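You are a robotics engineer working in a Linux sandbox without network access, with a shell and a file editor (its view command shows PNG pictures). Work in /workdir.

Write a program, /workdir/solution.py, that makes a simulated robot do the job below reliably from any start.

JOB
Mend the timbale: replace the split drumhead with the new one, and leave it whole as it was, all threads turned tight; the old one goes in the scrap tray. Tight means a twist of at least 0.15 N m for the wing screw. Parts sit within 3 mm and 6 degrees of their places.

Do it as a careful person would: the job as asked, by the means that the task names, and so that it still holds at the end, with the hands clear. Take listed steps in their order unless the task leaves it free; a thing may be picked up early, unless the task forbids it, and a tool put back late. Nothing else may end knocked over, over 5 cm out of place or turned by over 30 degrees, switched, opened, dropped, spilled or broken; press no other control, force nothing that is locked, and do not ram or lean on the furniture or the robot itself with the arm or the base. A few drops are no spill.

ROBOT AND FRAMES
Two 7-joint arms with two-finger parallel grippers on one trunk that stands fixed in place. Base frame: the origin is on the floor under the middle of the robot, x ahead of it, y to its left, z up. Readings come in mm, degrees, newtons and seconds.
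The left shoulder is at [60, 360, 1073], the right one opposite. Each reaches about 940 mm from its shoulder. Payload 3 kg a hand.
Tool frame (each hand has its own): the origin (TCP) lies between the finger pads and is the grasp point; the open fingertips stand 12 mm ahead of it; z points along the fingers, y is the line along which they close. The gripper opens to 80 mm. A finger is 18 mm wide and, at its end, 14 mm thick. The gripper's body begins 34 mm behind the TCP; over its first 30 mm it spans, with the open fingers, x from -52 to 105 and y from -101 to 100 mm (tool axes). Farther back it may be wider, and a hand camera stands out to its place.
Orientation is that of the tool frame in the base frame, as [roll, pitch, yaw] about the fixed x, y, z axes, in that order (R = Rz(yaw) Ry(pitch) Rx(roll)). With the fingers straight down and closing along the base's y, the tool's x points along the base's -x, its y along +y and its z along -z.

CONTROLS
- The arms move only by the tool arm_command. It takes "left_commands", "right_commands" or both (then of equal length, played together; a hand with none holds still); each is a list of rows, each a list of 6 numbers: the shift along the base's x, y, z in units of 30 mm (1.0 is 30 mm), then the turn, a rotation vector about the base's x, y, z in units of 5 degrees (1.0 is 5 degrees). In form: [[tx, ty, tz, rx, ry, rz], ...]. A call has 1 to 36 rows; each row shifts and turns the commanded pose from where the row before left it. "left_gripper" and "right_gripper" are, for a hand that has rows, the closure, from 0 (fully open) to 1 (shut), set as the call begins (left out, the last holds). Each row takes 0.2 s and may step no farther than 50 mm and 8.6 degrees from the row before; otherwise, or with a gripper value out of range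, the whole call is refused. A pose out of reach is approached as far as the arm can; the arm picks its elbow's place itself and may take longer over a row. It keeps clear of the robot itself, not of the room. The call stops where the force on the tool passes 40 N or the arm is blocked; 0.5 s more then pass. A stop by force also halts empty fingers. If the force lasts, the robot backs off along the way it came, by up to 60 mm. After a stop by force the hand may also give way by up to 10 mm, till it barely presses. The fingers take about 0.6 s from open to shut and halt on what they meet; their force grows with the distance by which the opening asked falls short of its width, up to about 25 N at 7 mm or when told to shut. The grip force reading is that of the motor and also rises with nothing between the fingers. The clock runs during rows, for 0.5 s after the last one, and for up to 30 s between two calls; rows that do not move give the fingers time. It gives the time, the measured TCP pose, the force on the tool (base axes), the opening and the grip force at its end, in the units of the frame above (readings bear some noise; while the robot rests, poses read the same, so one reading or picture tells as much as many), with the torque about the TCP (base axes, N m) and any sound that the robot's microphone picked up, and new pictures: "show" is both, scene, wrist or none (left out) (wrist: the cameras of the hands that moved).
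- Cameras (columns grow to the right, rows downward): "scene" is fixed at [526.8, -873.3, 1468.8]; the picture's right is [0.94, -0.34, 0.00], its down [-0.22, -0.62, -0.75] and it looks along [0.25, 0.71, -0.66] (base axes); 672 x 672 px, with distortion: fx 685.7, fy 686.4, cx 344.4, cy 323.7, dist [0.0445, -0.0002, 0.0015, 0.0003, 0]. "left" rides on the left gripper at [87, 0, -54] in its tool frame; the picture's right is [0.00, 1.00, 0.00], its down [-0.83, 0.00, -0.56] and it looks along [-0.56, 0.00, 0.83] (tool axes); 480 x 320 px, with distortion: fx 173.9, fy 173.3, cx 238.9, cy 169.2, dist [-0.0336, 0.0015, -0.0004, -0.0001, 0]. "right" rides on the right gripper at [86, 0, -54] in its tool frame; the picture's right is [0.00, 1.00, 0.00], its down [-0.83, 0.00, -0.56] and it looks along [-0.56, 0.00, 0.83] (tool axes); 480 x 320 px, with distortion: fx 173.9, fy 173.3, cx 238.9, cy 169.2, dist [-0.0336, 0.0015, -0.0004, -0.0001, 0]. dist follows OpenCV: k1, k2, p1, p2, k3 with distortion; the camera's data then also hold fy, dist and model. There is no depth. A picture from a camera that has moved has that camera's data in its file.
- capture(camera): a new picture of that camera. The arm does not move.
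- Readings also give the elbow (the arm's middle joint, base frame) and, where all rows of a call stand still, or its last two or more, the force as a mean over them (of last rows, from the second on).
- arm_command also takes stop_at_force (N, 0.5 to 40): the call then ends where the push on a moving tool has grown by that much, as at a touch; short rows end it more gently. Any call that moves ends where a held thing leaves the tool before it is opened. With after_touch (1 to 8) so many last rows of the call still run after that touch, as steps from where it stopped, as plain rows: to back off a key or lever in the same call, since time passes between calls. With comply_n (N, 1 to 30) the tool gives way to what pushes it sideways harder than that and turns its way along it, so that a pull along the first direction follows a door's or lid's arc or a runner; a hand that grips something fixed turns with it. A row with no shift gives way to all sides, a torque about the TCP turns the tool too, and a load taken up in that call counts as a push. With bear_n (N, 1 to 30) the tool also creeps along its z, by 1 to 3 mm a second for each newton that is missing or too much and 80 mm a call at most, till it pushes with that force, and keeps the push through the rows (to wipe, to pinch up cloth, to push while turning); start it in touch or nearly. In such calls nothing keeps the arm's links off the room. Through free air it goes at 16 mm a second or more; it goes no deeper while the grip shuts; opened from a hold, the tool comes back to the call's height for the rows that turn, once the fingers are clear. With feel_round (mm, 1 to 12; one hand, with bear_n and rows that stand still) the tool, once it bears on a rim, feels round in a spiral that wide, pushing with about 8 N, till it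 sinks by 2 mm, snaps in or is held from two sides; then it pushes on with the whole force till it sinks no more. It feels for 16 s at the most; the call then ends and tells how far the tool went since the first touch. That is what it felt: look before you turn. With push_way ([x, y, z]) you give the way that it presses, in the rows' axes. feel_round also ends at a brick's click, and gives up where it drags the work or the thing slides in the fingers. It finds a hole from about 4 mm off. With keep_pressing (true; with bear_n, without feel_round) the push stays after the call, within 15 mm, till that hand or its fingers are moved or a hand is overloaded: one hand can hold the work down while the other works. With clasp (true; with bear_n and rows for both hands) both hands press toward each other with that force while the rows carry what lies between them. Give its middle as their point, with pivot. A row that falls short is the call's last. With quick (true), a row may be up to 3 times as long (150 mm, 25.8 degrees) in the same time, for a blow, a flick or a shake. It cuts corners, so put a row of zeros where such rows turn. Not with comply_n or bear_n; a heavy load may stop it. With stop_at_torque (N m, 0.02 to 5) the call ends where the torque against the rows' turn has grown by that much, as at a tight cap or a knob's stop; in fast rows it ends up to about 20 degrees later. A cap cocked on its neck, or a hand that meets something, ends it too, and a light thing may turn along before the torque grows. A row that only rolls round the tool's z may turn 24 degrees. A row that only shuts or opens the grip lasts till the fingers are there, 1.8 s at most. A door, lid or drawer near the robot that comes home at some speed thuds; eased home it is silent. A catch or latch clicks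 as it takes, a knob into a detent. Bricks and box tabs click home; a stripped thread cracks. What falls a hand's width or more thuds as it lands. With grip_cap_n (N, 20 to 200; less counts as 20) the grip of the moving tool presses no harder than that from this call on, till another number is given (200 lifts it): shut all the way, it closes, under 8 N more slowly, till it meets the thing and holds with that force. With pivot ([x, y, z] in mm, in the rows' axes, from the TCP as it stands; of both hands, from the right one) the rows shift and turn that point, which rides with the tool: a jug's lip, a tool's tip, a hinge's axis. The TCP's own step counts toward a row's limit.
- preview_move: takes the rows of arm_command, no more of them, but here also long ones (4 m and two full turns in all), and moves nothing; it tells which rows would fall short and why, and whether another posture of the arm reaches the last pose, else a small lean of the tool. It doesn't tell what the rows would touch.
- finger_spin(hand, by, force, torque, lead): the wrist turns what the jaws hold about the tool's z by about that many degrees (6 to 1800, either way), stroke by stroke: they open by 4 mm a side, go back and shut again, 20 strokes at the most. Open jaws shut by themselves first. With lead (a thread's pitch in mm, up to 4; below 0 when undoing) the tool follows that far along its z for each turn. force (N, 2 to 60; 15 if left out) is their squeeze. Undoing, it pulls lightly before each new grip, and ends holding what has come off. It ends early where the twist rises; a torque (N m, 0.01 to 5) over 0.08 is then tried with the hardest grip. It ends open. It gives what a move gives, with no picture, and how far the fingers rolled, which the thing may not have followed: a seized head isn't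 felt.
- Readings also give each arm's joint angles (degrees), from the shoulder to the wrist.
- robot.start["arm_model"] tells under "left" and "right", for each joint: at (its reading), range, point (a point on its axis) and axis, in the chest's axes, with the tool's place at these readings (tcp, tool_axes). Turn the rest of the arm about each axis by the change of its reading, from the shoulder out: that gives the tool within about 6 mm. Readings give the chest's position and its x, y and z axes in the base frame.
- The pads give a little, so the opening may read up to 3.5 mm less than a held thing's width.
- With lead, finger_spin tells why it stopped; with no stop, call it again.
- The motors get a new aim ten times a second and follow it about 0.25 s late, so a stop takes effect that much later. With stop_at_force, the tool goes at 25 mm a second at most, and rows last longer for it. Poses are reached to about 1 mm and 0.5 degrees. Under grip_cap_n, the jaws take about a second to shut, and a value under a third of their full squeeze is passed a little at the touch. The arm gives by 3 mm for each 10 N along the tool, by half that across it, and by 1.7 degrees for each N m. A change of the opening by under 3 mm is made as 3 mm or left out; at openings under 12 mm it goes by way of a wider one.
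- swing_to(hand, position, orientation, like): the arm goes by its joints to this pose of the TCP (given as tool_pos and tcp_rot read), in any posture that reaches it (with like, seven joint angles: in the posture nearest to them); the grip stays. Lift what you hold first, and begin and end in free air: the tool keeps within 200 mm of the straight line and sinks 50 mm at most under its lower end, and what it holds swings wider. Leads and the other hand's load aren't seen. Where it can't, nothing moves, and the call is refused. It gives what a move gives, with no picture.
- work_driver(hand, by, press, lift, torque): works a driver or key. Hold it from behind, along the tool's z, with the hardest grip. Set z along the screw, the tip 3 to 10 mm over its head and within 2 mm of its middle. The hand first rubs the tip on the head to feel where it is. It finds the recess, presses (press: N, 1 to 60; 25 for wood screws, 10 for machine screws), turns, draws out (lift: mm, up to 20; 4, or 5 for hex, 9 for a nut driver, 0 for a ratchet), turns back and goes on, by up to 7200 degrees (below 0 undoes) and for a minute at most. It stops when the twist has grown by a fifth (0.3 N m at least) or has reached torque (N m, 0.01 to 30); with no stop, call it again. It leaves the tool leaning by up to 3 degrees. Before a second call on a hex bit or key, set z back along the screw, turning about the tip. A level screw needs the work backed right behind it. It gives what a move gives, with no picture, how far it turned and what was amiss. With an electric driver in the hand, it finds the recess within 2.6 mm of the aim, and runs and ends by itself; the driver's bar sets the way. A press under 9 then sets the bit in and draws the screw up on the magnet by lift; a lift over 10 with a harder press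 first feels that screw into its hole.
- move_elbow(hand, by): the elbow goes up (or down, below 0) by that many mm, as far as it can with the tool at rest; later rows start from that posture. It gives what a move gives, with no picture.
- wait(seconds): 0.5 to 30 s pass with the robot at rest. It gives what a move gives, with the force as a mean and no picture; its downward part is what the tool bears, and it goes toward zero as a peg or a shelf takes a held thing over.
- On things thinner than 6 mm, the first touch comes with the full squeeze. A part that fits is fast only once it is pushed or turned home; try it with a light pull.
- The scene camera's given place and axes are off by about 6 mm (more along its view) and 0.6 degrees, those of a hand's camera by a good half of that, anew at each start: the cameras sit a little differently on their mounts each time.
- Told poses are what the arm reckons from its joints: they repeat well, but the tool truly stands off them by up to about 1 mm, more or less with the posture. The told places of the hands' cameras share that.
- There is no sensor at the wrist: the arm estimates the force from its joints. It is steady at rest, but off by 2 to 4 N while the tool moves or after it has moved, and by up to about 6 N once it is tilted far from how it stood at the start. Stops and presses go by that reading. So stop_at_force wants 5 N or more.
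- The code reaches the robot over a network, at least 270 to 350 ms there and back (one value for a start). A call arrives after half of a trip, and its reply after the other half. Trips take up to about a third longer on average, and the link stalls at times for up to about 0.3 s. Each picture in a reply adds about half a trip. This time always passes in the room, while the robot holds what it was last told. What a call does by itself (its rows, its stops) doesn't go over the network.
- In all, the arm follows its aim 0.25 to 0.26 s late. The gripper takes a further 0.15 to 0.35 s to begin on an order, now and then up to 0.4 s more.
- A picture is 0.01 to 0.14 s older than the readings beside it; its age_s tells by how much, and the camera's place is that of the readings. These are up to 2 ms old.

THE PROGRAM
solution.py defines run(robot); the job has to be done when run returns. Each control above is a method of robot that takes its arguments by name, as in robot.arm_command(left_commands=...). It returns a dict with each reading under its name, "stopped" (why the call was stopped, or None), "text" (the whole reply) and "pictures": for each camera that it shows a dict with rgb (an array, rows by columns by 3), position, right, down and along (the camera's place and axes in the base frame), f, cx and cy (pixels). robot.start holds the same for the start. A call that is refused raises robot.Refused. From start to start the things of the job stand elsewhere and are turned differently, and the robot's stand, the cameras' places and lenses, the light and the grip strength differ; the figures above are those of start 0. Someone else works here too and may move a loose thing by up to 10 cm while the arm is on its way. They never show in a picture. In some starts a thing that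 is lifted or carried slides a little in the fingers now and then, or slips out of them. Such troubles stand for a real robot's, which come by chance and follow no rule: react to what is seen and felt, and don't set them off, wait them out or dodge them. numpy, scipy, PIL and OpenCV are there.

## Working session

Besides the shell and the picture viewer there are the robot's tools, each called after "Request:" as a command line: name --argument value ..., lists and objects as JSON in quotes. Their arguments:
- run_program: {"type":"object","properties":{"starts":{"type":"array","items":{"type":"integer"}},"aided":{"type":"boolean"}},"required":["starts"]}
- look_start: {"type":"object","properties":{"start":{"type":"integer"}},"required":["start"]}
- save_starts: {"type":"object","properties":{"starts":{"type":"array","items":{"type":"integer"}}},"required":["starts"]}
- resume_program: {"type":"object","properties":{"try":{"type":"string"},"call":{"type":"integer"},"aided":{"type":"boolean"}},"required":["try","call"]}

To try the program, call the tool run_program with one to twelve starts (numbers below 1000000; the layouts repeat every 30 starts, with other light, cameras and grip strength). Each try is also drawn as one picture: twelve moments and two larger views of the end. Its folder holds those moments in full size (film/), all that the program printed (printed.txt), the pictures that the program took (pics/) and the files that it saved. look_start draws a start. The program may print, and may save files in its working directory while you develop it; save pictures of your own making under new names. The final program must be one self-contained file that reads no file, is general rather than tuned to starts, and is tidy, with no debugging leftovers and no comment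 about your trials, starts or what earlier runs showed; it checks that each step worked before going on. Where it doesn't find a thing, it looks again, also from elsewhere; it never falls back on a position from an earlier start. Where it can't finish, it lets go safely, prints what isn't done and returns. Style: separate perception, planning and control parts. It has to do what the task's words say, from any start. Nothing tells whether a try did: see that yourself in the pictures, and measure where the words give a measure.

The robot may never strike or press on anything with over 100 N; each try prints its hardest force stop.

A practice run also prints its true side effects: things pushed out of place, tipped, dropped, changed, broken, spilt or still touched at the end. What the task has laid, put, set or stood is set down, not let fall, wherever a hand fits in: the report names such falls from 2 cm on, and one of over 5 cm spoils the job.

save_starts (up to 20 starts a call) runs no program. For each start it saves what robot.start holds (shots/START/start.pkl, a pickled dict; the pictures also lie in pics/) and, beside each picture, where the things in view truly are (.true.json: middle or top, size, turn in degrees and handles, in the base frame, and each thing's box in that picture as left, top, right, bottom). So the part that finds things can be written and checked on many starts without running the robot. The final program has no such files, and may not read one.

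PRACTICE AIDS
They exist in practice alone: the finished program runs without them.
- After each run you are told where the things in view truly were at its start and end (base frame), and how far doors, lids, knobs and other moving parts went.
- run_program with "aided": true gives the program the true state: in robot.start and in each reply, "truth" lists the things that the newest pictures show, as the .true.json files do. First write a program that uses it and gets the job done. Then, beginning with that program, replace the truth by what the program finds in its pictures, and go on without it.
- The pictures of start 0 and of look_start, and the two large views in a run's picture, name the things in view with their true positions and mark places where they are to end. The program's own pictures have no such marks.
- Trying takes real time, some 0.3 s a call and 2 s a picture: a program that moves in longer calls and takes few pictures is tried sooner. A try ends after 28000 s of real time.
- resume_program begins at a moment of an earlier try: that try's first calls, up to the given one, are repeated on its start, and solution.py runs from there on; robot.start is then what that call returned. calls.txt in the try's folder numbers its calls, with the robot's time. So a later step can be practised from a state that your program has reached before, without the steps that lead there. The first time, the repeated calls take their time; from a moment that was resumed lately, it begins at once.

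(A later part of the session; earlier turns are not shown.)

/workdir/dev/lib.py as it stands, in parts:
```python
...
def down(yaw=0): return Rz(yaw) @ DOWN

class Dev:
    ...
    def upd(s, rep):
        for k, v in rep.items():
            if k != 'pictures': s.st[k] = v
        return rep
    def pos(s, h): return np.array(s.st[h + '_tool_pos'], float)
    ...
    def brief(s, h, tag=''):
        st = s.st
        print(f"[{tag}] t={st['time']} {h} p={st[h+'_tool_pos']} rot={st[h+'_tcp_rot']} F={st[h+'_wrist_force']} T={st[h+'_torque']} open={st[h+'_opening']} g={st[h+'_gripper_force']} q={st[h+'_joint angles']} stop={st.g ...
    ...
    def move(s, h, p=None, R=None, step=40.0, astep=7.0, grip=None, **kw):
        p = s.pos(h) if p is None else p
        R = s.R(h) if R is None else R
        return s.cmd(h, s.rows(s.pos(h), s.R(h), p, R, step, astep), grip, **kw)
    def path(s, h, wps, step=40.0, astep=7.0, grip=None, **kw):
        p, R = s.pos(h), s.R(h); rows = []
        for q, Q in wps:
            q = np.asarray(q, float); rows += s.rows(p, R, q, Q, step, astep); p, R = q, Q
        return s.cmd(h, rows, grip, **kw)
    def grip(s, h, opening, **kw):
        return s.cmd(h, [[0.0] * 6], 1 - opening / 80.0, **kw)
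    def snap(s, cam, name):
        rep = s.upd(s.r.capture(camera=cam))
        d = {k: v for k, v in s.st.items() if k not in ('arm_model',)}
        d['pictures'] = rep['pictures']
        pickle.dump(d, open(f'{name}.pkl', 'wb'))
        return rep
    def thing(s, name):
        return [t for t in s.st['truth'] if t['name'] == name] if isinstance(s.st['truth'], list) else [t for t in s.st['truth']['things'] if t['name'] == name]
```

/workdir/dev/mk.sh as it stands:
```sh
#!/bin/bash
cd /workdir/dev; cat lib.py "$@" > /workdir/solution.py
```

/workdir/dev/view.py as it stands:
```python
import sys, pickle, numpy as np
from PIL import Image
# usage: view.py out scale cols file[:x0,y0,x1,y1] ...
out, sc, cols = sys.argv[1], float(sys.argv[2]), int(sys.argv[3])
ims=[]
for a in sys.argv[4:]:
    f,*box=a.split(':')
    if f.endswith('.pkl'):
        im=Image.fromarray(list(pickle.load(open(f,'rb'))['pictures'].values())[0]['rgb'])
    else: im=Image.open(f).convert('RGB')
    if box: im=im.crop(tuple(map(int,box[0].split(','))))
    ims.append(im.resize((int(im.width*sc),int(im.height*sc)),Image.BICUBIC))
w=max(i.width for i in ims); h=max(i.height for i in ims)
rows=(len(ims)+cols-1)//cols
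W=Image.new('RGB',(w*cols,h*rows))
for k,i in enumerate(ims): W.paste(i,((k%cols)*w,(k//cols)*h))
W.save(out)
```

View /tmp/a.png

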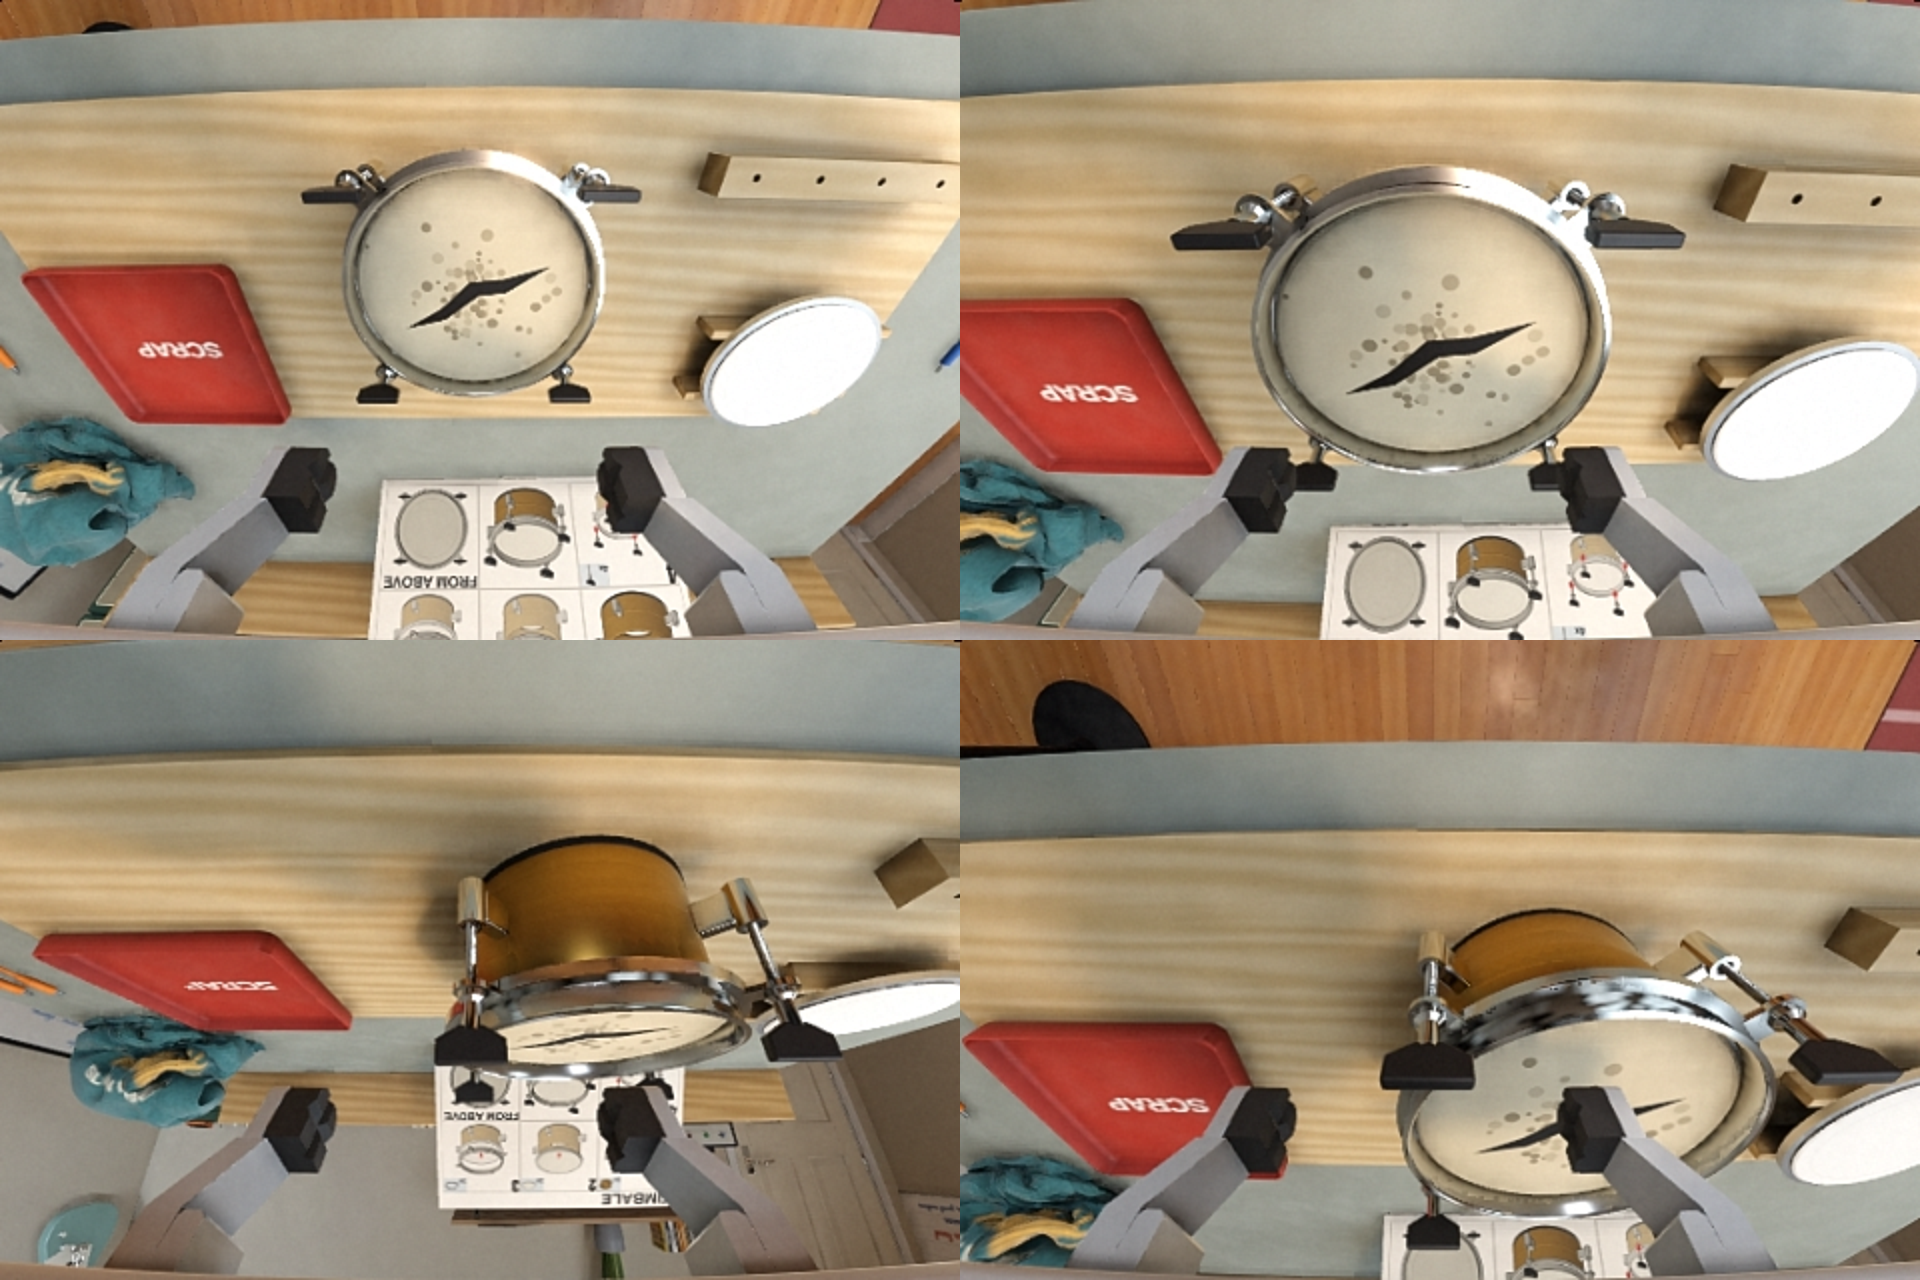

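View /tmp/b.png

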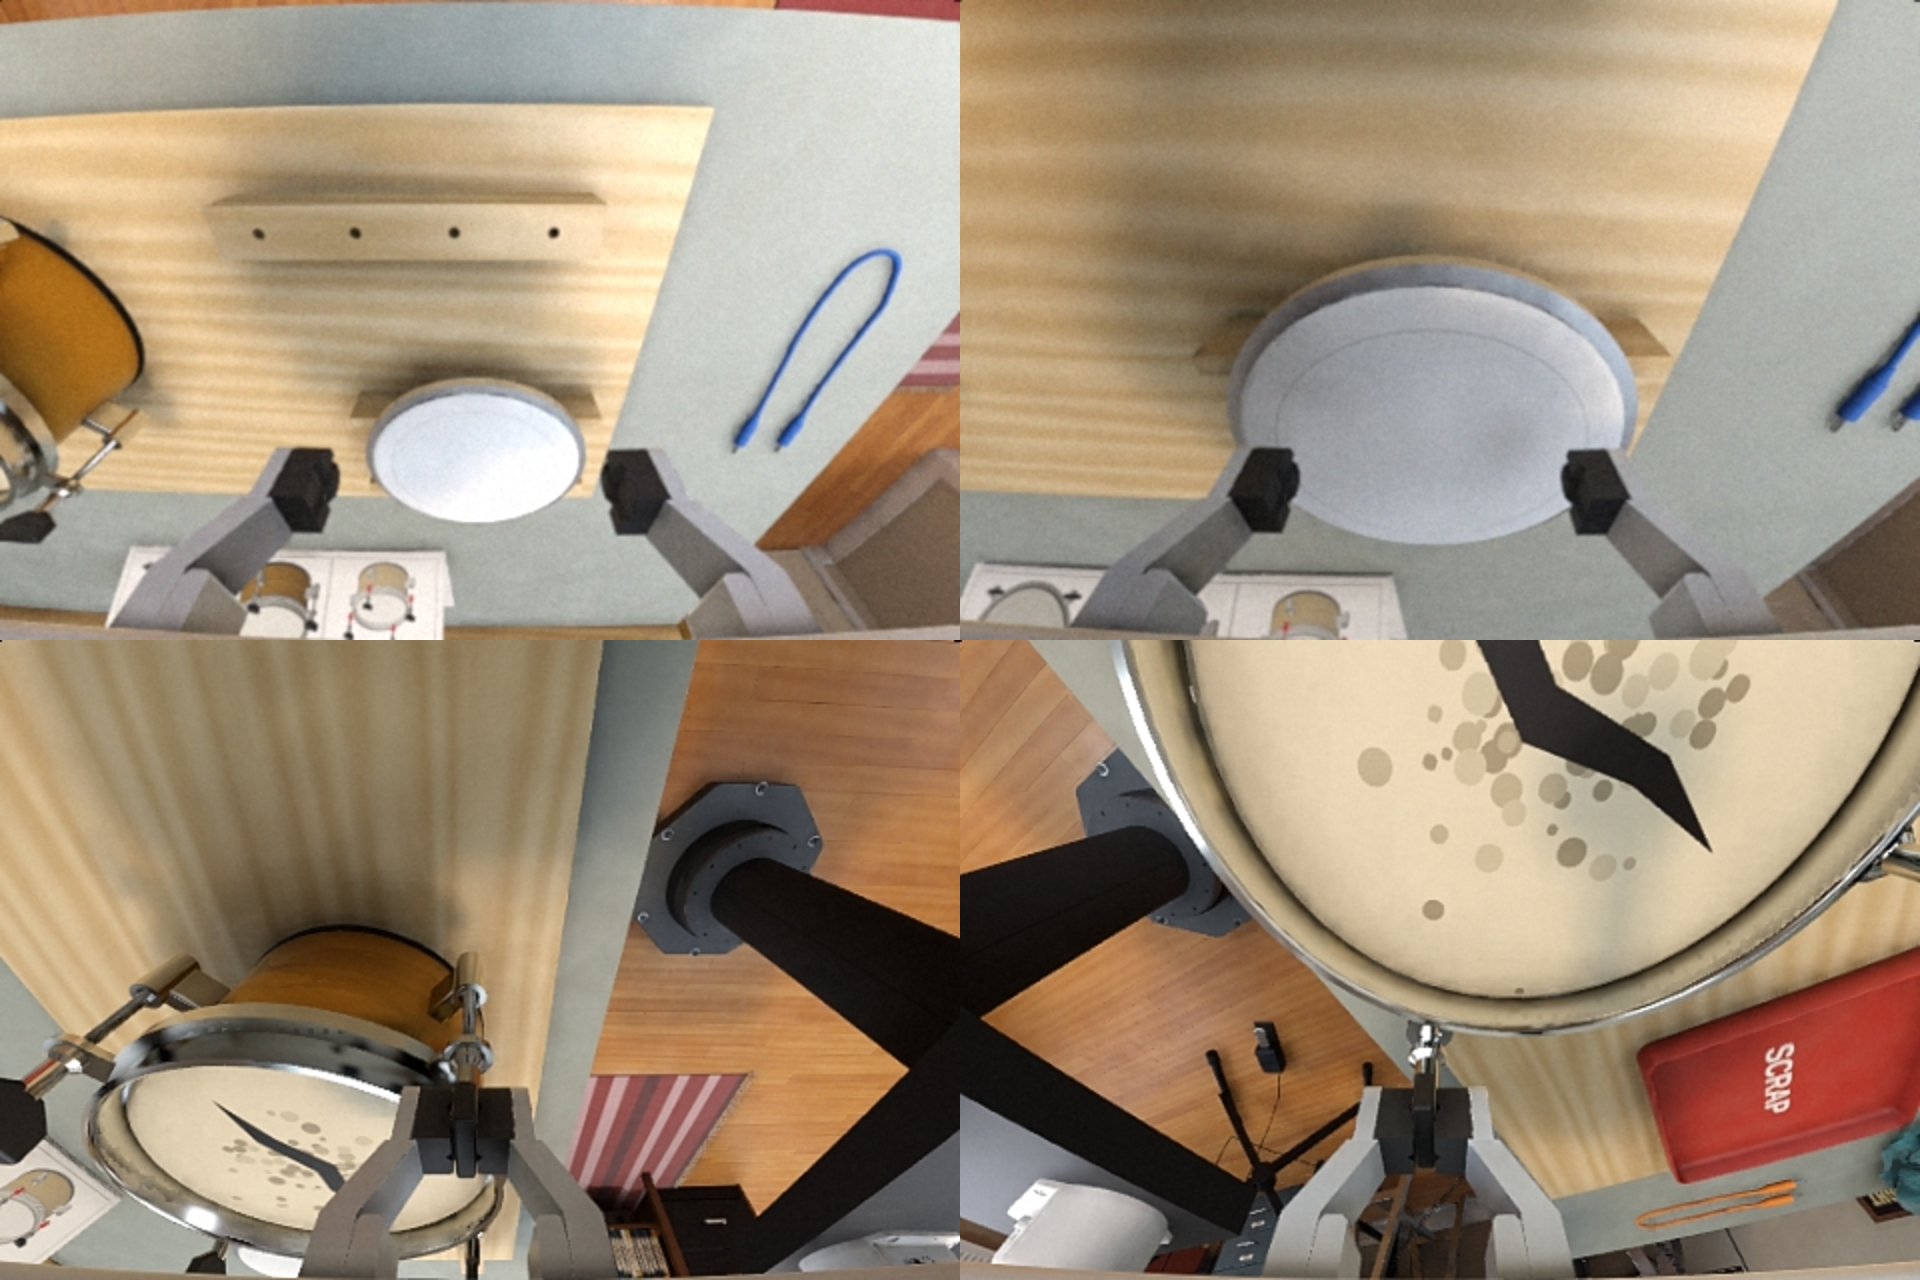

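```bash
cd /workdir && cat > dev/cam.py <<'EOF'
import numpy as np, pickle, cv2
class Cam:
    def __init__(s, p):
        s.p=np.array(p['position'],float); R=np.array([p['right'],p['down'],p['along']],float).T
        u,_,v=np.linalg.svd(R); s.R=u@v
        s.K=np.array([[p['f'],0,p['cx']],[0,p.get('fy',p['f']),p['cy']],[0,0,1.]]); s.d=np.array(p['dist'],float); s.rgb=p.get('rgb')
    def proj(s,X):
        X=np.atleast_2d(np.array(X,float)); Y=(X-s.p)@s.R
        return cv2.projectPoints(Y,np.zeros(3),np.zeros(3),s.K,s.d)[0].reshape(-1,2)
    def ray(s,uv):
        n=cv2.undistortPointsIter(np.array(uv,float).reshape(-1,1,2),s.K,s.d,None,None,(3,50,1e-9)).reshape(-1,2)
        return np.c_[n,np.ones(len(n))]@s.R.T
    def onz(s,uv,z):
        r=s.ray(uv); return s.p+r*((z-s.p[2])/r[:,2])[:,None]
    def onplane(s,uv,p0,n):
        r=s.ray(uv); return s.p+r*(((np.array(p0)-s.p)@n)/(r@n))[:,None]
    def plane(s,o,ex,ey,w,h,res):
        u,v=np.meshgrid(np.arange(int(w/res))*res,np.arange(int(h/res))*res)
        X=np.array(o,float)+u[...,None]*np.array(ex,float)+v[...,None]*np.array(ey,float)
        m=s.proj(X.reshape(-1,3)).reshape(*u.shape,2).astype(np.float32)
        return cv2.remap(s.rgb,m[...,0],m[...,1],cv2.INTER_CUBIC)
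def load(f):
    d=pickle.load(open(f,'rb')); return d,Cam(list(d['pictures'].values())[0])
def grid(im,res,step,o=(0,0),sg=(1,1)):
    im=im.copy()
    for k in range(0,int(im.shape[1]*res)+1,step):
        x=int(k/res); im[:,x:x+1]=(im[:,x:x+1]*.6+np.array([0,255,0])*.4); cv2.putText(im,str(o[0]+sg[0]*k),(x+2,12),0,.4,(255,0,0),1)
    for k in range(0,int(im.shape[0]*res)+1,step):
        y=int(k/res); im[y:y+1]=(im[y:y+1]*.6+np.array([0,255,0])*.4); cv2.putText(im,str(o[1]+sg[1]*k),(2,y-2),0,.4,(255,0,0),1)
    return im
EOF
cat > /tmp/t.py <<'EOF'
import sys; sys.path.insert(0,'/workdir/dev')
from cam import *
from PIL import Image
R='/workdir/runs/003_start0/'
d,c=load(R+'a2.pkl'); print(c.p)
a=grid(c.plane([640,-230,880],[0,1,0],[0,0,-1],60,110,.125),.125,10,(-230,880),(1,-1))
d,c=load(R+'a3.pkl')
b=grid(c.plane([640,-230,880],[0,1,0],[0,0,-1],60,110,.125),.125,10,(-230,880),(1,-1))
d,c=load(R+'a2.pkl')
s=2**-.5
e=grid(c.plane([710-120*s,-130+120*s,880],[s,-s,0],[0,0,-1],60,110,.125),.125,10,(120,880),(-1,-1))
Image.fromarray(np.hstack([a,b,e])).save('/tmp/a.png')
d,c=load(R+'a4.pkl')
print(c.onz(np.array([[259,233],[355,233],[454,232],[554,232],[210,205],[606,204],[603,260],[222,261],[713,107],[500,12],[354,396],[596,395]])/2-.25,779))
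print(c.onz(np.array([[713,107],[590,497]])/2-.25,749),c.onz(np.array([[500,12]])/2-.25,740))
EOF
python3 /tmp/t.py
```

```text
[ 498.9 -200.5  902. ]
[[647.02507951  78.34559206 779.        ]
 [647.57311778 127.8884167  779.        ]
 [647.3380054  178.16597617 779.        ]
 [647.32597796 228.70507939 779.        ]
 [632.75645035  58.45173741 779.        ]
 [633.49050684 252.44194722 779.        ]
 [662.17220535 256.55752261 779.        ]
 [661.87366464  52.65987558 779.        ]
 [592.65865774 290.92444316 779.        ]
 [562.93808294 198.74490499 779.        ]
 [760.53579976 104.54120118 779.        ]
 [759.84946094 271.34749235 779.        ]]
[[592.48034571 308.13753274 749.        ]
 [935.20128325 307.58138399 749.        ]] [[556.09039593 200.6025037  740.        ]]
```

View /tmp/a.png

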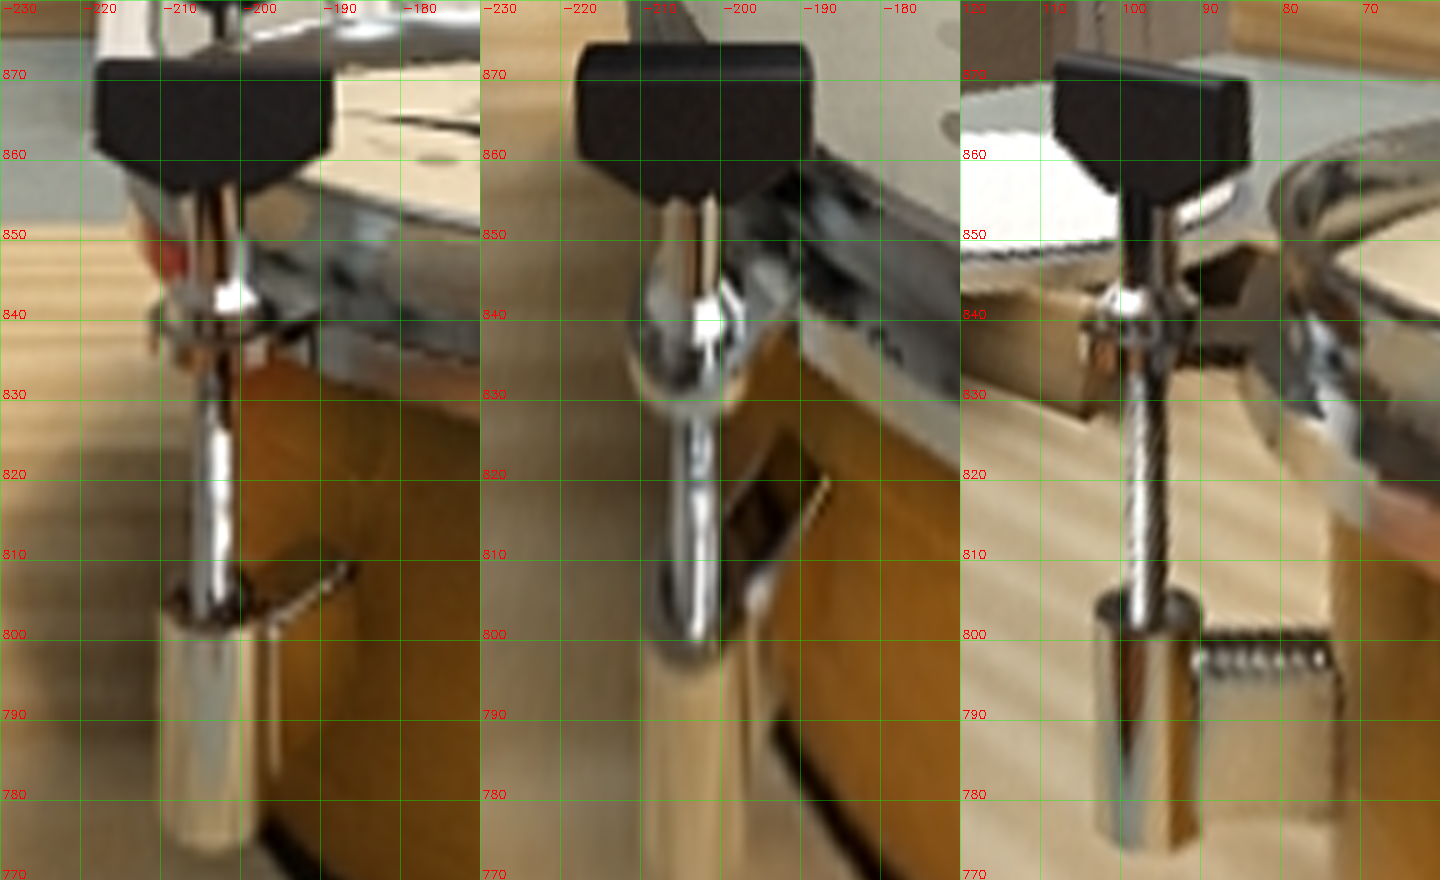

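```bash
cd /workdir && cat > dev/kin.py <<'EOF'
import numpy as np, pickle
from scipy.spatial.transform import Rotation as Rot
def rot(ax, a):
    x,y,z=ax; c,s=np.cos(a),np.sin(a); K=np.array([[0,-z,y],[z,0,-x],[-y,x,0]])
    return np.eye(3)+s*K+(1-c)*K@K
class Arm:
    def __init__(s, st, h):
        m=st['arm_model'][h]; ch=np.array(st['chest position'])
        s.at=np.array(m['at']); s.rng=np.array(m['range']); s.pt=np.array(m['point'])+ch
        s.ax=np.array(m['axis']); s.ax/=np.linalg.norm(s.ax,axis=1)[:,None]
        s.tcp=np.array(m['tcp'])+ch; u,_,v=np.linalg.svd(np.array(m['tool_axes']).T); s.R0=u@v
    def fk(s,q):
        R=np.eye(3); t=np.zeros(3); P=[];A=[]
        for i in range(7):
            P.append(R@s.pt[i]+t); A.append(R@s.ax[i])
            Q=rot(s.ax[i],np.radians(q[i]-s.at[i])); t=R@(s.pt[i]-Q@s.pt[i])+t; R=R@Q
        return R@s.tcp+t,R@s.R0,np.array(P),np.array(A)
    def ik(s,p,R,q0,it=150,center=0.0):
        q=np.array(q0,float); mid=s.rng.mean(1); half=(s.rng[:,1]-s.rng[:,0])/2
        for k in range(it):
            x,X,P,A=s.fk(q)
            e=np.r_[(p-x)/300,Rot.from_matrix(R@X.T).as_rotvec()]
            J=np.vstack([np.cross(A,x-P).T/300,A.T])
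            Ji=J.T@np.linalg.inv(J@J.T+1e-3*np.eye(6))
            dq=Ji@e
            if center and k<it-20: dq+=(np.eye(7)-np.linalg.pinv(J)@J)@(-center*((q-mid)/half)**3)
            elif np.linalg.norm(e)<1e-4: break
            dq*=min(1,0.3/max(1e-9,np.abs(dq).max()))
            q=np.clip(q+np.degrees(dq),s.rng[:,0]+3,s.rng[:,1]-3)
        x,X,P,A=s.fk(q)
        return q,np.linalg.norm(p-x),np.degrees(Rot.from_matrix(R@X.T).magnitude()),P
def side(head,tilt,cam=1):
    """tool z along heading, tilted down; cam=+1: tool x (camera) to the left of the heading"""
    h,t=np.radians(head),np.radians(tilt)
    z=np.array([np.cos(h)*np.cos(t),np.sin(h)*np.cos(t),-np.sin(t)]); x=cam*np.array([-np.sin(h),np.cos(h),0])
    return np.c_[x,np.cross(z,x),z]
EOF
cat > /tmp/t.py <<'EOF'
import sys; sys.path.insert(0,'/workdir/dev')
from kin import *; from cam import *
from PIL import Image
np.set_printoptions(precision=0,suppress=True,linewidth=200)
st=pickle.load(open('/workdir/shots/0/start.pkl','rb'))
L=Arm(st,'left'); Rr=Arm(st,'right')
print(Rr.fk([-29.4, 33.8, 47.2, 115.0, -34.4, 45.9, -203.8])[0], L.fk([12.1, 53.3, 1.4, 72.7, -1.4, 54.1, 13.7])[0])
for y0 in (-130,70):
  for head in (-90,-45,45):
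    for tilt in (50,20):
      for cam in (1,-1):
        c=np.array([825,y0+320,783+(50-tilt)*1.7]); p=c-88*np.array([np.cos(np.radians(head)),np.sin(np.radians(head)),0])
        q,e,a,P=L.ik(p,side(head,tilt,cam),[10,30,0,100,0,50,20-cam*90+0*head],center=0.05)
        print(y0,head,tilt,cam,q,round(e,1),round(a,1),P[3],P[4])
d,c=load('/workdir/runs/003_start0/a6.pkl')
a=c.plane([940,320,779],[0,-1,0],[-1,0,0],260,330,.5)
d,c=load('/workdir/runs/003_start0/a1.pkl')
b=c.plane([940,320,779],[0,-1,0],[-1,0,0],260,330,.5)
Image.fromarray(np.hstack([grid(a,.5,20,(320,940),(-1,-1)),grid(b,.5,20,(320,940),(-1,-1))])).save('/tmp/a.png')
EOF
python3 /tmp/t.py
```

```text
[ 637. -199.  880.] [790. 190. 830.]
-130 -90 50 1 [ -28.   79.   49.   59.  -10.   58. -185.] 0.0 0.0 [ 372.  456. 1081.] [737. 405. 947.]
-130 -90 50 -1 [-16.  70.  25.  59.  20.  59. -17.] 0.0 0.0 [ 380.  414. 1111.] [741. 391. 958.]
-130 -90 20 1 [ -31.   86.   55.   51.   13.   72. -199.] 0.0 0.0 [ 367.  468. 1049.] [742. 463. 931.]
-130 -90 20 -1 [-22.  78.  31.  49.  39.  76. -27.] 0.0 0.0 [ 376.  442. 1072.] [746. 459. 942.]
-130 -45 50 1 [ -35.   63.   41.  104.  -30.    1. -124.] 0.0 0.0 [ 345.  492. 1163.] [594. 351. 895.]
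-130 -45 50 -1 [-28.  57.  40. 105.  15.  -1.  19.] 0.0 0.0 [ 350.  456. 1190.] [594. 303. 923.]
-130 -45 20 1 [ -56.   91.   61.  104.  -59.   -9. -128.] 0.0 0.0 [ 297.  580. 1026.] [570. 369. 839.]
-130 -45 20 -1 [-56.  90.  65. 110. -28. -11.  23.] 0.0 0.0 [ 298.  581. 1040.] [560. 341. 873.]
-130 45 50 1 [ 45.  58. -27.  86. -30.  32.  12.] 0.0 0.0 [ 304.  171. 1180.] [617. 104. 953.]
-130 45 50 -1 [ 78.  96. -81.  84.  71.  49. 116.] 55.9 21.5 [ 206.   72. 1027.] [591.  38. 953.]
-130 45 20 1 [ 60.  63. -41.  87. -54.  44.  38.] 0.0 0.0 [ 263.  120. 1163.] [589.  52. 956.]
-130 45 20 -1 [ 86.  96. -87.  94.  58.  35. 116.] 138.6 28.3 [ 163.   52. 1036.] [ 554.   24. 1012.]
70 -90 50 1 [ -25.   91.   37.   19.   -1.   86. -200.] 10.2 0.4 [ 367.  447. 1004.] [732. 585. 961.]
70 -90 50 -1 [-25.  90.  34.  19.   2.  86. -20.] 10.0 0.5 [ 366.  449. 1004.] [732. 585. 962.]
70 -90 20 1 [ -42.   91.   61.   37.    0.   91. -199.] 40.2 1.6 [ 342.  517. 1025.] [702. 648. 936.]
70 -90 20 -1 [-42.  91.  60.  37.   1.  90. -20.] 40.3 1.7 [ 342.  517. 1026.] [702. 648. 936.]
70 -45 50 1 [ -58.   69.   51.  100.  -25.   16. -148.] 0.0 0.0 [ 279.  593. 1139.] [591. 519. 912.]
70 -45 50 -1 [-45.  57.  39. 101.  22.  15.  -1.] 0.0 0.0 [ 309.  534. 1193.] [607. 483. 942.]
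70 -45 20 1 [ -77.   95.   71.  105.  -24.   14. -171.] 0.0 0.0 [ 207.  646. 1019.] [560. 532. 892.]
70 -45 20 -1 [-70.  78.  66. 105.  28.  15. -28.] 0.0 0.0 [ 238.  632. 1104.] [580. 525. 943.]
70 45 50 1 [ 38.  55. -38. 103. -30.  11.   3.] 0.0 0.0 [ 324.  217. 1202.] [609. 298. 945.]
70 45 50 -1 [ 65.  87. -65.  98.  72.  26. 116.] 0.0 0.5 [ 261.  103. 1057.] [598. 219. 891.]
70 45 20 1 [ 64.  74. -65. 106. -51.  11.  44.] 0.0 0.0 [ 266.  113. 1127.] [595. 250. 962.]
70 45 20 -1 [ 77.  96. -75. 105.  69.  15. 116.] 75.8 13.5 [ 209.   74. 1019.] [571. 187. 919.]
```

View /tmp/a.png

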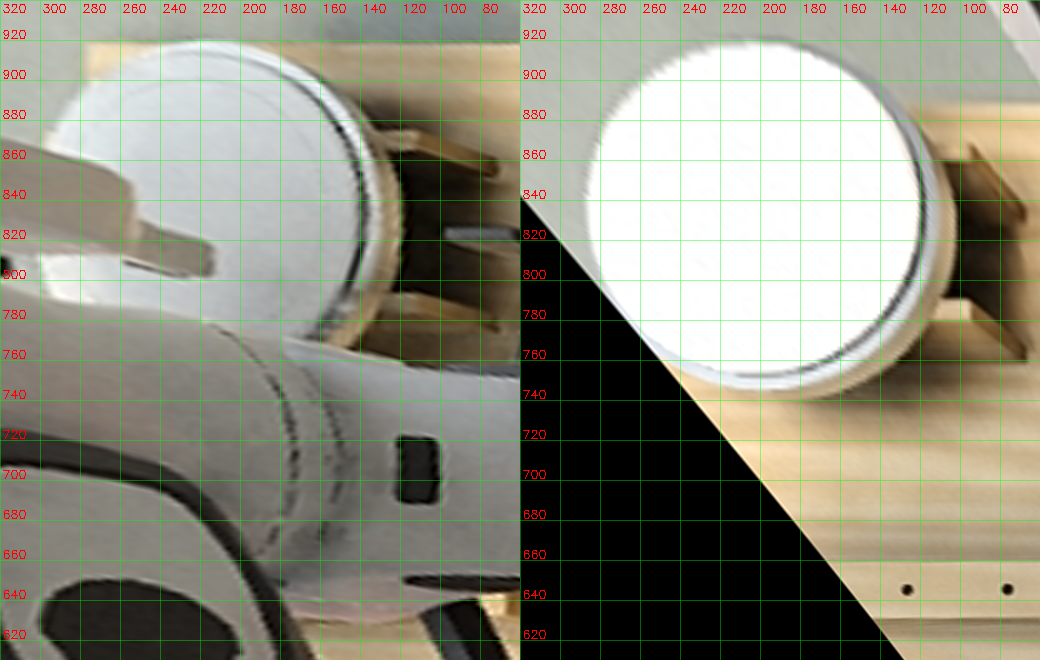

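```bash
cd /workdir/dev && cat >> lib.py <<'EOF'

def side(head, tilt, cam=1):
    h, t = np.radians(head), np.radians(tilt)
    z = np.array([np.cos(h) * np.cos(t), np.sin(h) * np.cos(t), -np.sin(t)]); x = cam * np.array([-np.sin(h), np.cos(h), 0])
    return np.c_[x, np.cross(z, x), z]

def rimpose(A, head, tilt, a, g, m, cam):
    """TCP pose with edge A a mm behind the tips and m mm above the lower pad; opening g"""
    R = side(head, tilt, cam); z = R[:, 2]; up = R[:, 1] * np.sign(R[2, 1])
    return np.asarray(A, float) + (a - 12) * z + (g / 2 - m) * up, R

def tr(d, *names):
    for n in names:
        for t in d.thing(n): print('   ', n, t.get('centre'), 'yaw', t.get('yaw'), 'tilt', t.get('tilt'), t.get('foot_top_z'))
EOF
cat > e2.py <<'EOF'
def run(robot):
    d = Dev(robot)
    c = np.array(d.thing('timbale shell')[0]['centre']); y0 = c[1]
    N = np.array(d.thing('new drumhead')[0]['centre'])
    d.move('right', [690, y0-190, 920], side(0, 60, -1), grip=0.75); d.brief('right', 'over')
    for t in (60, 45, 30, 15, 0):
        low = 749 + 101*math.cos(math.radians(t)) - 34*math.sin(math.radians(t))
        d.move('right', [715, y0-185, max(low, 800)+20], side(0, t, -1))
        d.move('right', [715, y0-185, low-15], side(0, t, -1), step=2, stop_at_force=6); d.brief('right', f'touch {t} model {low:.1f}')
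        d.move('right', d.pos('right') + [0, 0, 30])
    d.move('right', [600, y0-250, 1000], down(0))
    hd = -40; u = np.array([math.cos(math.radians(hd)), math.sin(math.radians(hd)), 0])
    A = np.array([N[0], N[1], 779.0]) - 84*u
    p, R = rimpose(A, hd, 52, 9, 38, 3, -1)
    d.path('left', [(p - 30*R[:, 2] + [0, 0, 100], R), (p - 30*R[:, 2], R)], grip=1-38/80); d.brief('left', 'pre')
    d.snap('left', 'b0')
    d.move('left', p, R, step=5, stop_at_force=8); d.brief('left', 'in')
    d.snap('left', 'b1'); tr(d, 'new drumhead')
    wps = []
    for lift, t in ((10, 46), (20, 39), (30, 32), (40, 25), (50, 20)):
        al = math.asin(lift/165)
        A2 = A + [0, 0, lift] + u*165*(1-math.cos(al))
        wps.append(rimpose(A2, hd, t, 9, 38, 0, -1))
    d.path('left', wps, step=4, astep=2); d.brief('left', 'scoop')
    d.snap('left', 'b2'); tr(d, 'new drumhead')
    d.snap('scene', 'b2s')
    p, R = rimpose(A2, hd, 20, 9, 11, 0, -1)
    d.move('left', p, R, step=4, grip=1); d.grip('left', 0); d.brief('left', 'shut')
    d.snap('left', 'b3'); tr(d, 'new drumhead')
    d.move('left', d.pos('left') + [0, 0, 60], step=10); d.brief('left', 'lift')
    d.snap('left', 'b4'); tr(d, 'new drumhead')
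    d.move('left', d.pos('left') + [0, 0, 40], side(hd, 0, -1), step=10, astep=3); d.upd(robot.wait(seconds=3)); d.brief('left', 'lift')
    d.snap('left', 'b5'); tr(d, 'new drumhead')
EOF
./mk.sh e2.py
```

```text
(no output)
```

Request:
run_program --starts '[0]' --aided true

```text
start 0: the program ran to its end; ended at 69 s after 32 calls; force stops 0; side effects: none; picture: runs/004_start0/film.png
truly, at the start (base frame, mm): new drumhead middle [825.0, 190.0, 784.0], turned -90.0 degrees; drum hoop middle [710.0, -130.0, 843.0], turned -90.0 degrees; wing screw middle [780.0, -200.0, 834.0], turned -90.0 degrees; wing screw middle [780.0, -60.0, 834.0], turned -90.0 degrees; wing screw middle [640.0, -60.0, 835.0], turned -90.0 degrees; wing screw middle [640.0, -200.0, 835.0], turned -90.0 degrees; split drumhead middle [710.0, -130.0, 836.0], turned -90.0 degrees; scrap tray top [820.0, -455.0, 753.0], turned -90.0 degrees; timbale shell middle [710.0, -130.0, 794.0], turned -90.0 degrees
truly, at the end (base frame, mm): new drumhead middle [833.0, 186.0, 784.0], turned -90.0 degrees; drum hoop middle [710.0, -130.0, 843.0], turned -90.0 degrees; wing screw middle [780.0, -200.0, 834.0], turned -90.0 degrees; wing screw middle [780.0, -60.0, 834.0], turned -90.0 degrees; wing screw middle [640.0, -60.0, 835.0], turned -90.0 degrees; wing screw middle [640.0, -200.0, 835.0], turned -90.0 degrees; split drumhead middle [710.0, -130.0, 836.0], turned -90.0 degrees; scrap tray top [820.0, -455.0, 753.0], turned -90.0 degrees; blue synth plug middle [838.0, 434.0, 745.0], turned -1.0 degrees; scrap tray middle [820.0, -455.0, 760.0], turned -90.0 degrees; timbale shell middle [710.0, -130.0, 794.0], turned -90.0 degrees; drum board middle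 [760.0, -130.0, 759.0], turned -90.0 degrees; orange synth lead middle [736.0, -715.0, 742.0]
ose now lies on the row's line, as far along as the tool got
[touch 45 model 796.4] t=19.0 right p=[715.2, -314.1, 789.6] rot=[-135.2, 0.2, -90.0] F=[1.1, -0.2, 1.5] T=[-0.08, 0.34, -0.22] open=20.0 g=0.0 q=[16.3, 47.2, -13.3, 121.3, -3.7, -32.1, -74.9] stop=stopped in row 19 (right hand): the force on the tool changed by as much as was asked; the commanded pose now lies on the row's line, as far along as the tool got
[touch 30 model 819.5] t=24.3 right p=[717.9, -313.9, 823.4] rot=[-132.5, -0.3, -90.4] F=[0.3, -0.5, 0.5] T=[-0.12, 0.18, -0.24] open=20.0 g=0.2 q=[17.5, 43.3, -13.9, 123.5, -1.2, -32.9, -77.0] stop=None
[touch 15 model 837.8] t=30.5 right p=[723.9, -312.6, 854.5] rot=[-130.0, -0.6, -90.9] F=[0.7, -1.4, 0.3] T=[-0.03, 0.18, -0.35] open=20.0 g=0.0 q=[19.7, 40.3, -15.7, 124.5, 0.5, -32.9, -77.7] stop=None
[touch 0 model 850.0] t=38.9 right p=[730.8, -310.2, 885.5] rot=[-127.5, -0.9, -91.4] F=[0.2, 0.1, 0.2] T=[-0.24, 0.11, -0.24] open=20.0 g=0.1 q=[23.9, 38.1, -20.0, 125.0, 0.7, -32.7, -76.1] stop=None
[pre] t=47.3 left p=[755.3, 248.9, 816.2] rot=[-141.9, 0.2, -129.9] F=[-0.3, 1.0, -2.6] T=[-0.21, -0.38, 0.2] open=38.0 g=0.0 q=[-5.5, 43.6, 19.3, 102.9, 68.3, 8.0, -11.0] stop=None
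[in] t=50.2 left p=[767.7, 236.9, 789.6] rot=[-142.1, 0.1, -129.9] F=[-1.9, 0.2, -2.6] T=[-0.08, -0.53, 0.21] open=38.0 g=0.0 q=[-3.8, 48.8, 18.8, 97.9, 67.3, 7.1, -10.3] stop=None
    new drumhead [825.0, 190.0, 784.0] yaw -90.0 tilt 0 [779.0, 790.0]
[scoop] t=55.5 left p=[769.9, 237.6, 848.4] rot=[-109.9, 0.1, -130.1] F=[-3.0, -0.1, -4.1] T=[-0.29, -0.86, 0.16] open=38.0 g=0.0 q=[-30.6, 51.5, 41.8, 100.3, 119.3, 24.0, -78.5] stop=None
    new drumhead [833.0, 186.0, 784.0] yaw -90.0 tilt 0 [779.0, 790.0]
[shut] t=59.4 left p=[766.7, 239.4, 835.1] rot=[-110.0, 0.1, -130.1] F=[-1.8, -1.3, -3.6] T=[-0.21, -0.66, 0.33] open=0.0 g=19.6 q=[-30.4, 52.6, 40.9, 100.4, 119.8, 25.0, -79.8] stop=None
    new drumhead [833.0, 186.0, 784.0] yaw -90.0 tilt 0 [779.0, 790.0]
[lift] t=62.0 left p=[766.0, 239.3, 894.3] rot=[-110.0, 0.0, -130.0] F=[-2.3, -0.4, -6.5] T=[-0.41, -0.87, 0.22] open=0.0 g=20.2 q=[-32.2, 45.2, 43.7, 103.6, 118.5, 22.8, -73.8] stop=None
    new drumhead [833.0, 186.0, 784.0] yaw -90.0 tilt 0 [779.0, 790.0]
[lift] t=68.6 left p=[765.5, 239.5, 935.5] rot=[-90.5, -0.1, -130.2] F=[-1.5, -0.6, -5.0] T=[-0.46, -0.8, 0.31] open=0.0 g=19.2 q=[-40.5, 46.7, 47.4, 109.1, 122.5, 43.6, -82.9] stop=None
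    new drumhead [833.0, 186.0, 784.0] yaw -90.0 tilt 0 [779.0, 790.0]
```

```bash
cd /workdir && head -3 runs/004_start0/printed.txt | cut -c1-330; R=runs/004_start0; python3 dev/view.py /tmp/a.png 1.6 2 $R/b0.pkl $R/b1.pkl $R/b2.pkl $R/b2s.pkl:100,20,580,340
```

```text
[over] t=3.7 right p=[689.2, -320.2, 920.4] rot=[-150.1, -0.1, -90.2] F=[0.3, 0.1, -0.6] T=[-0.13, 0.06, -0.2] open=20.0 g=0.1 q=[-2.8, 19.7, 3.0, 128.3, -27.4, 2.4, -62.9] stop=None
[touch 60 model 770.1] t=11.6 right p=[715.2, -314.3, 771.6] rot=[-150.1, 0.0, -89.8] F=[0.3, 0.8, 1.1] T=[-0.02, 0.16, -0.21] open=20.0 g=0.1 q=[9.4, 44.1, -10.3, 116.1, -28.6, -11.1, -56.8] stop=stopped in row 28 (right hand): the force on the tool changed by as much as was asked; the commanded pose now lies on the row's line,
[touch 45 model 796.4] t=19.0 right p=[715.2, -314.1, 789.6] rot=[-135.2, 0.2, -90.0] F=[1.1, -0.2, 1.5] T=[-0.08, 0.34, -0.22] open=20.0 g=0.0 q=[16.3, 47.2, -13.3, 121.3, -3.7, -32.1, -74.9] stop=stopped in row 19 (right hand): the force on the tool changed by as much as was asked; the commanded pose now lies on the row's line
```

View /tmp/a.png

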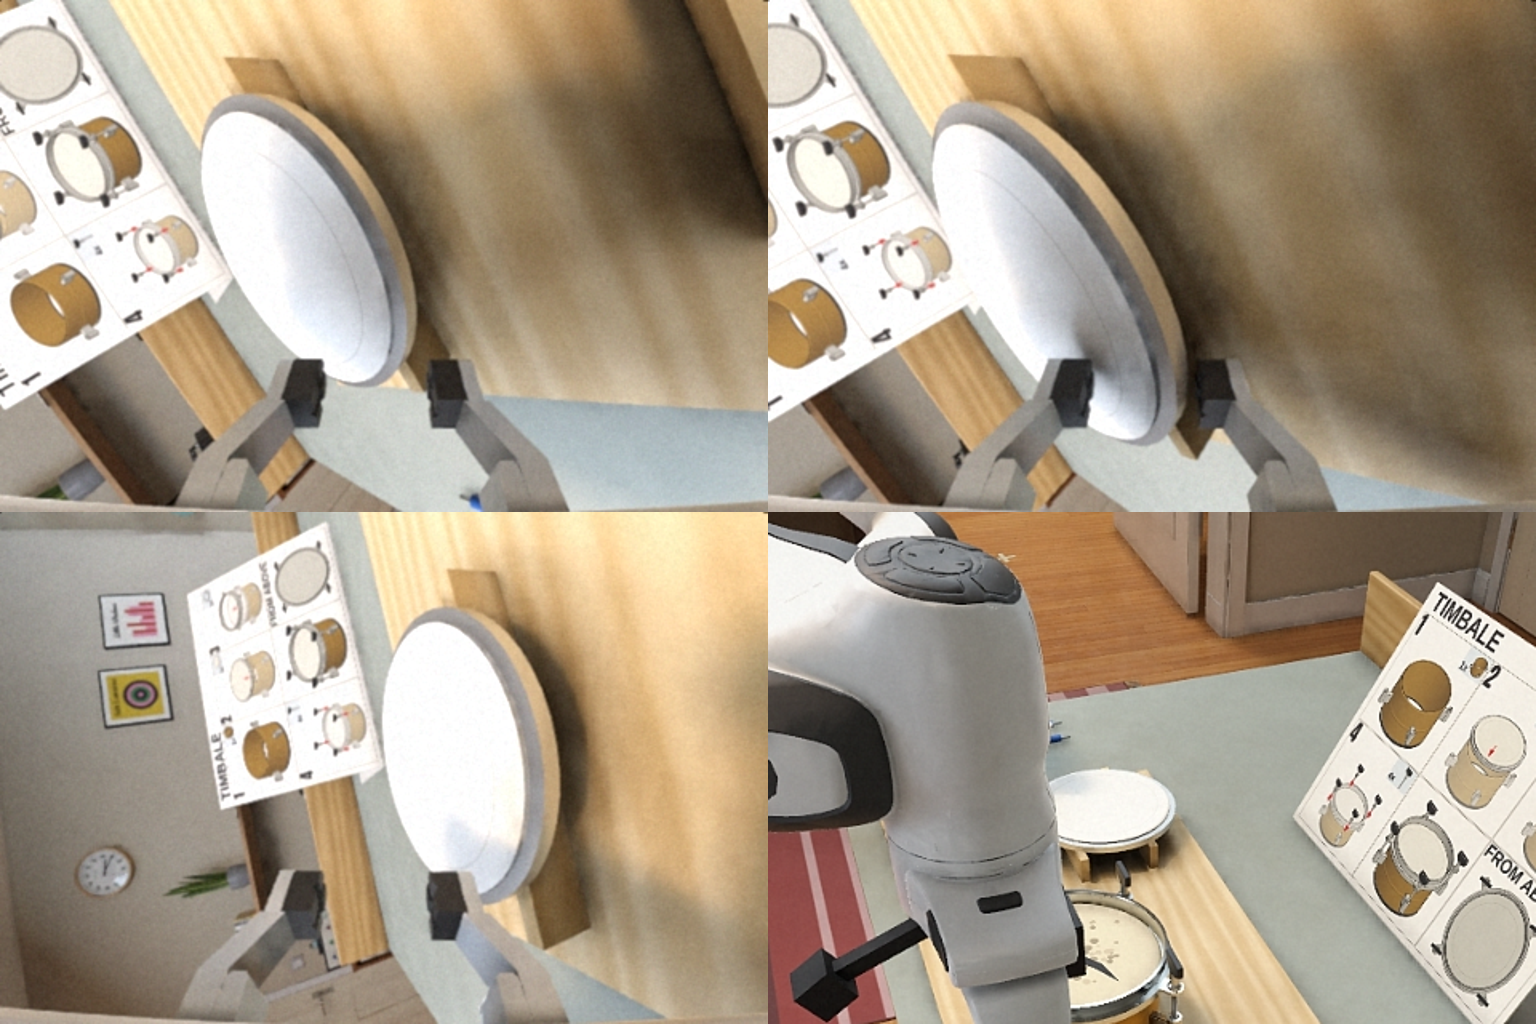

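```bash
cd /workdir && R=runs/004_start0; python3 dev/view.py /tmp/a.png 6 2 $R/b1.pkl:160,200,310,300 $R/b2.pkl:160,200,310,300 runs/003_start0/a0.pkl:100,200,250,300 runs/003_start0/a8.pkl:160,200,310,300
```

```text
(no output)
```

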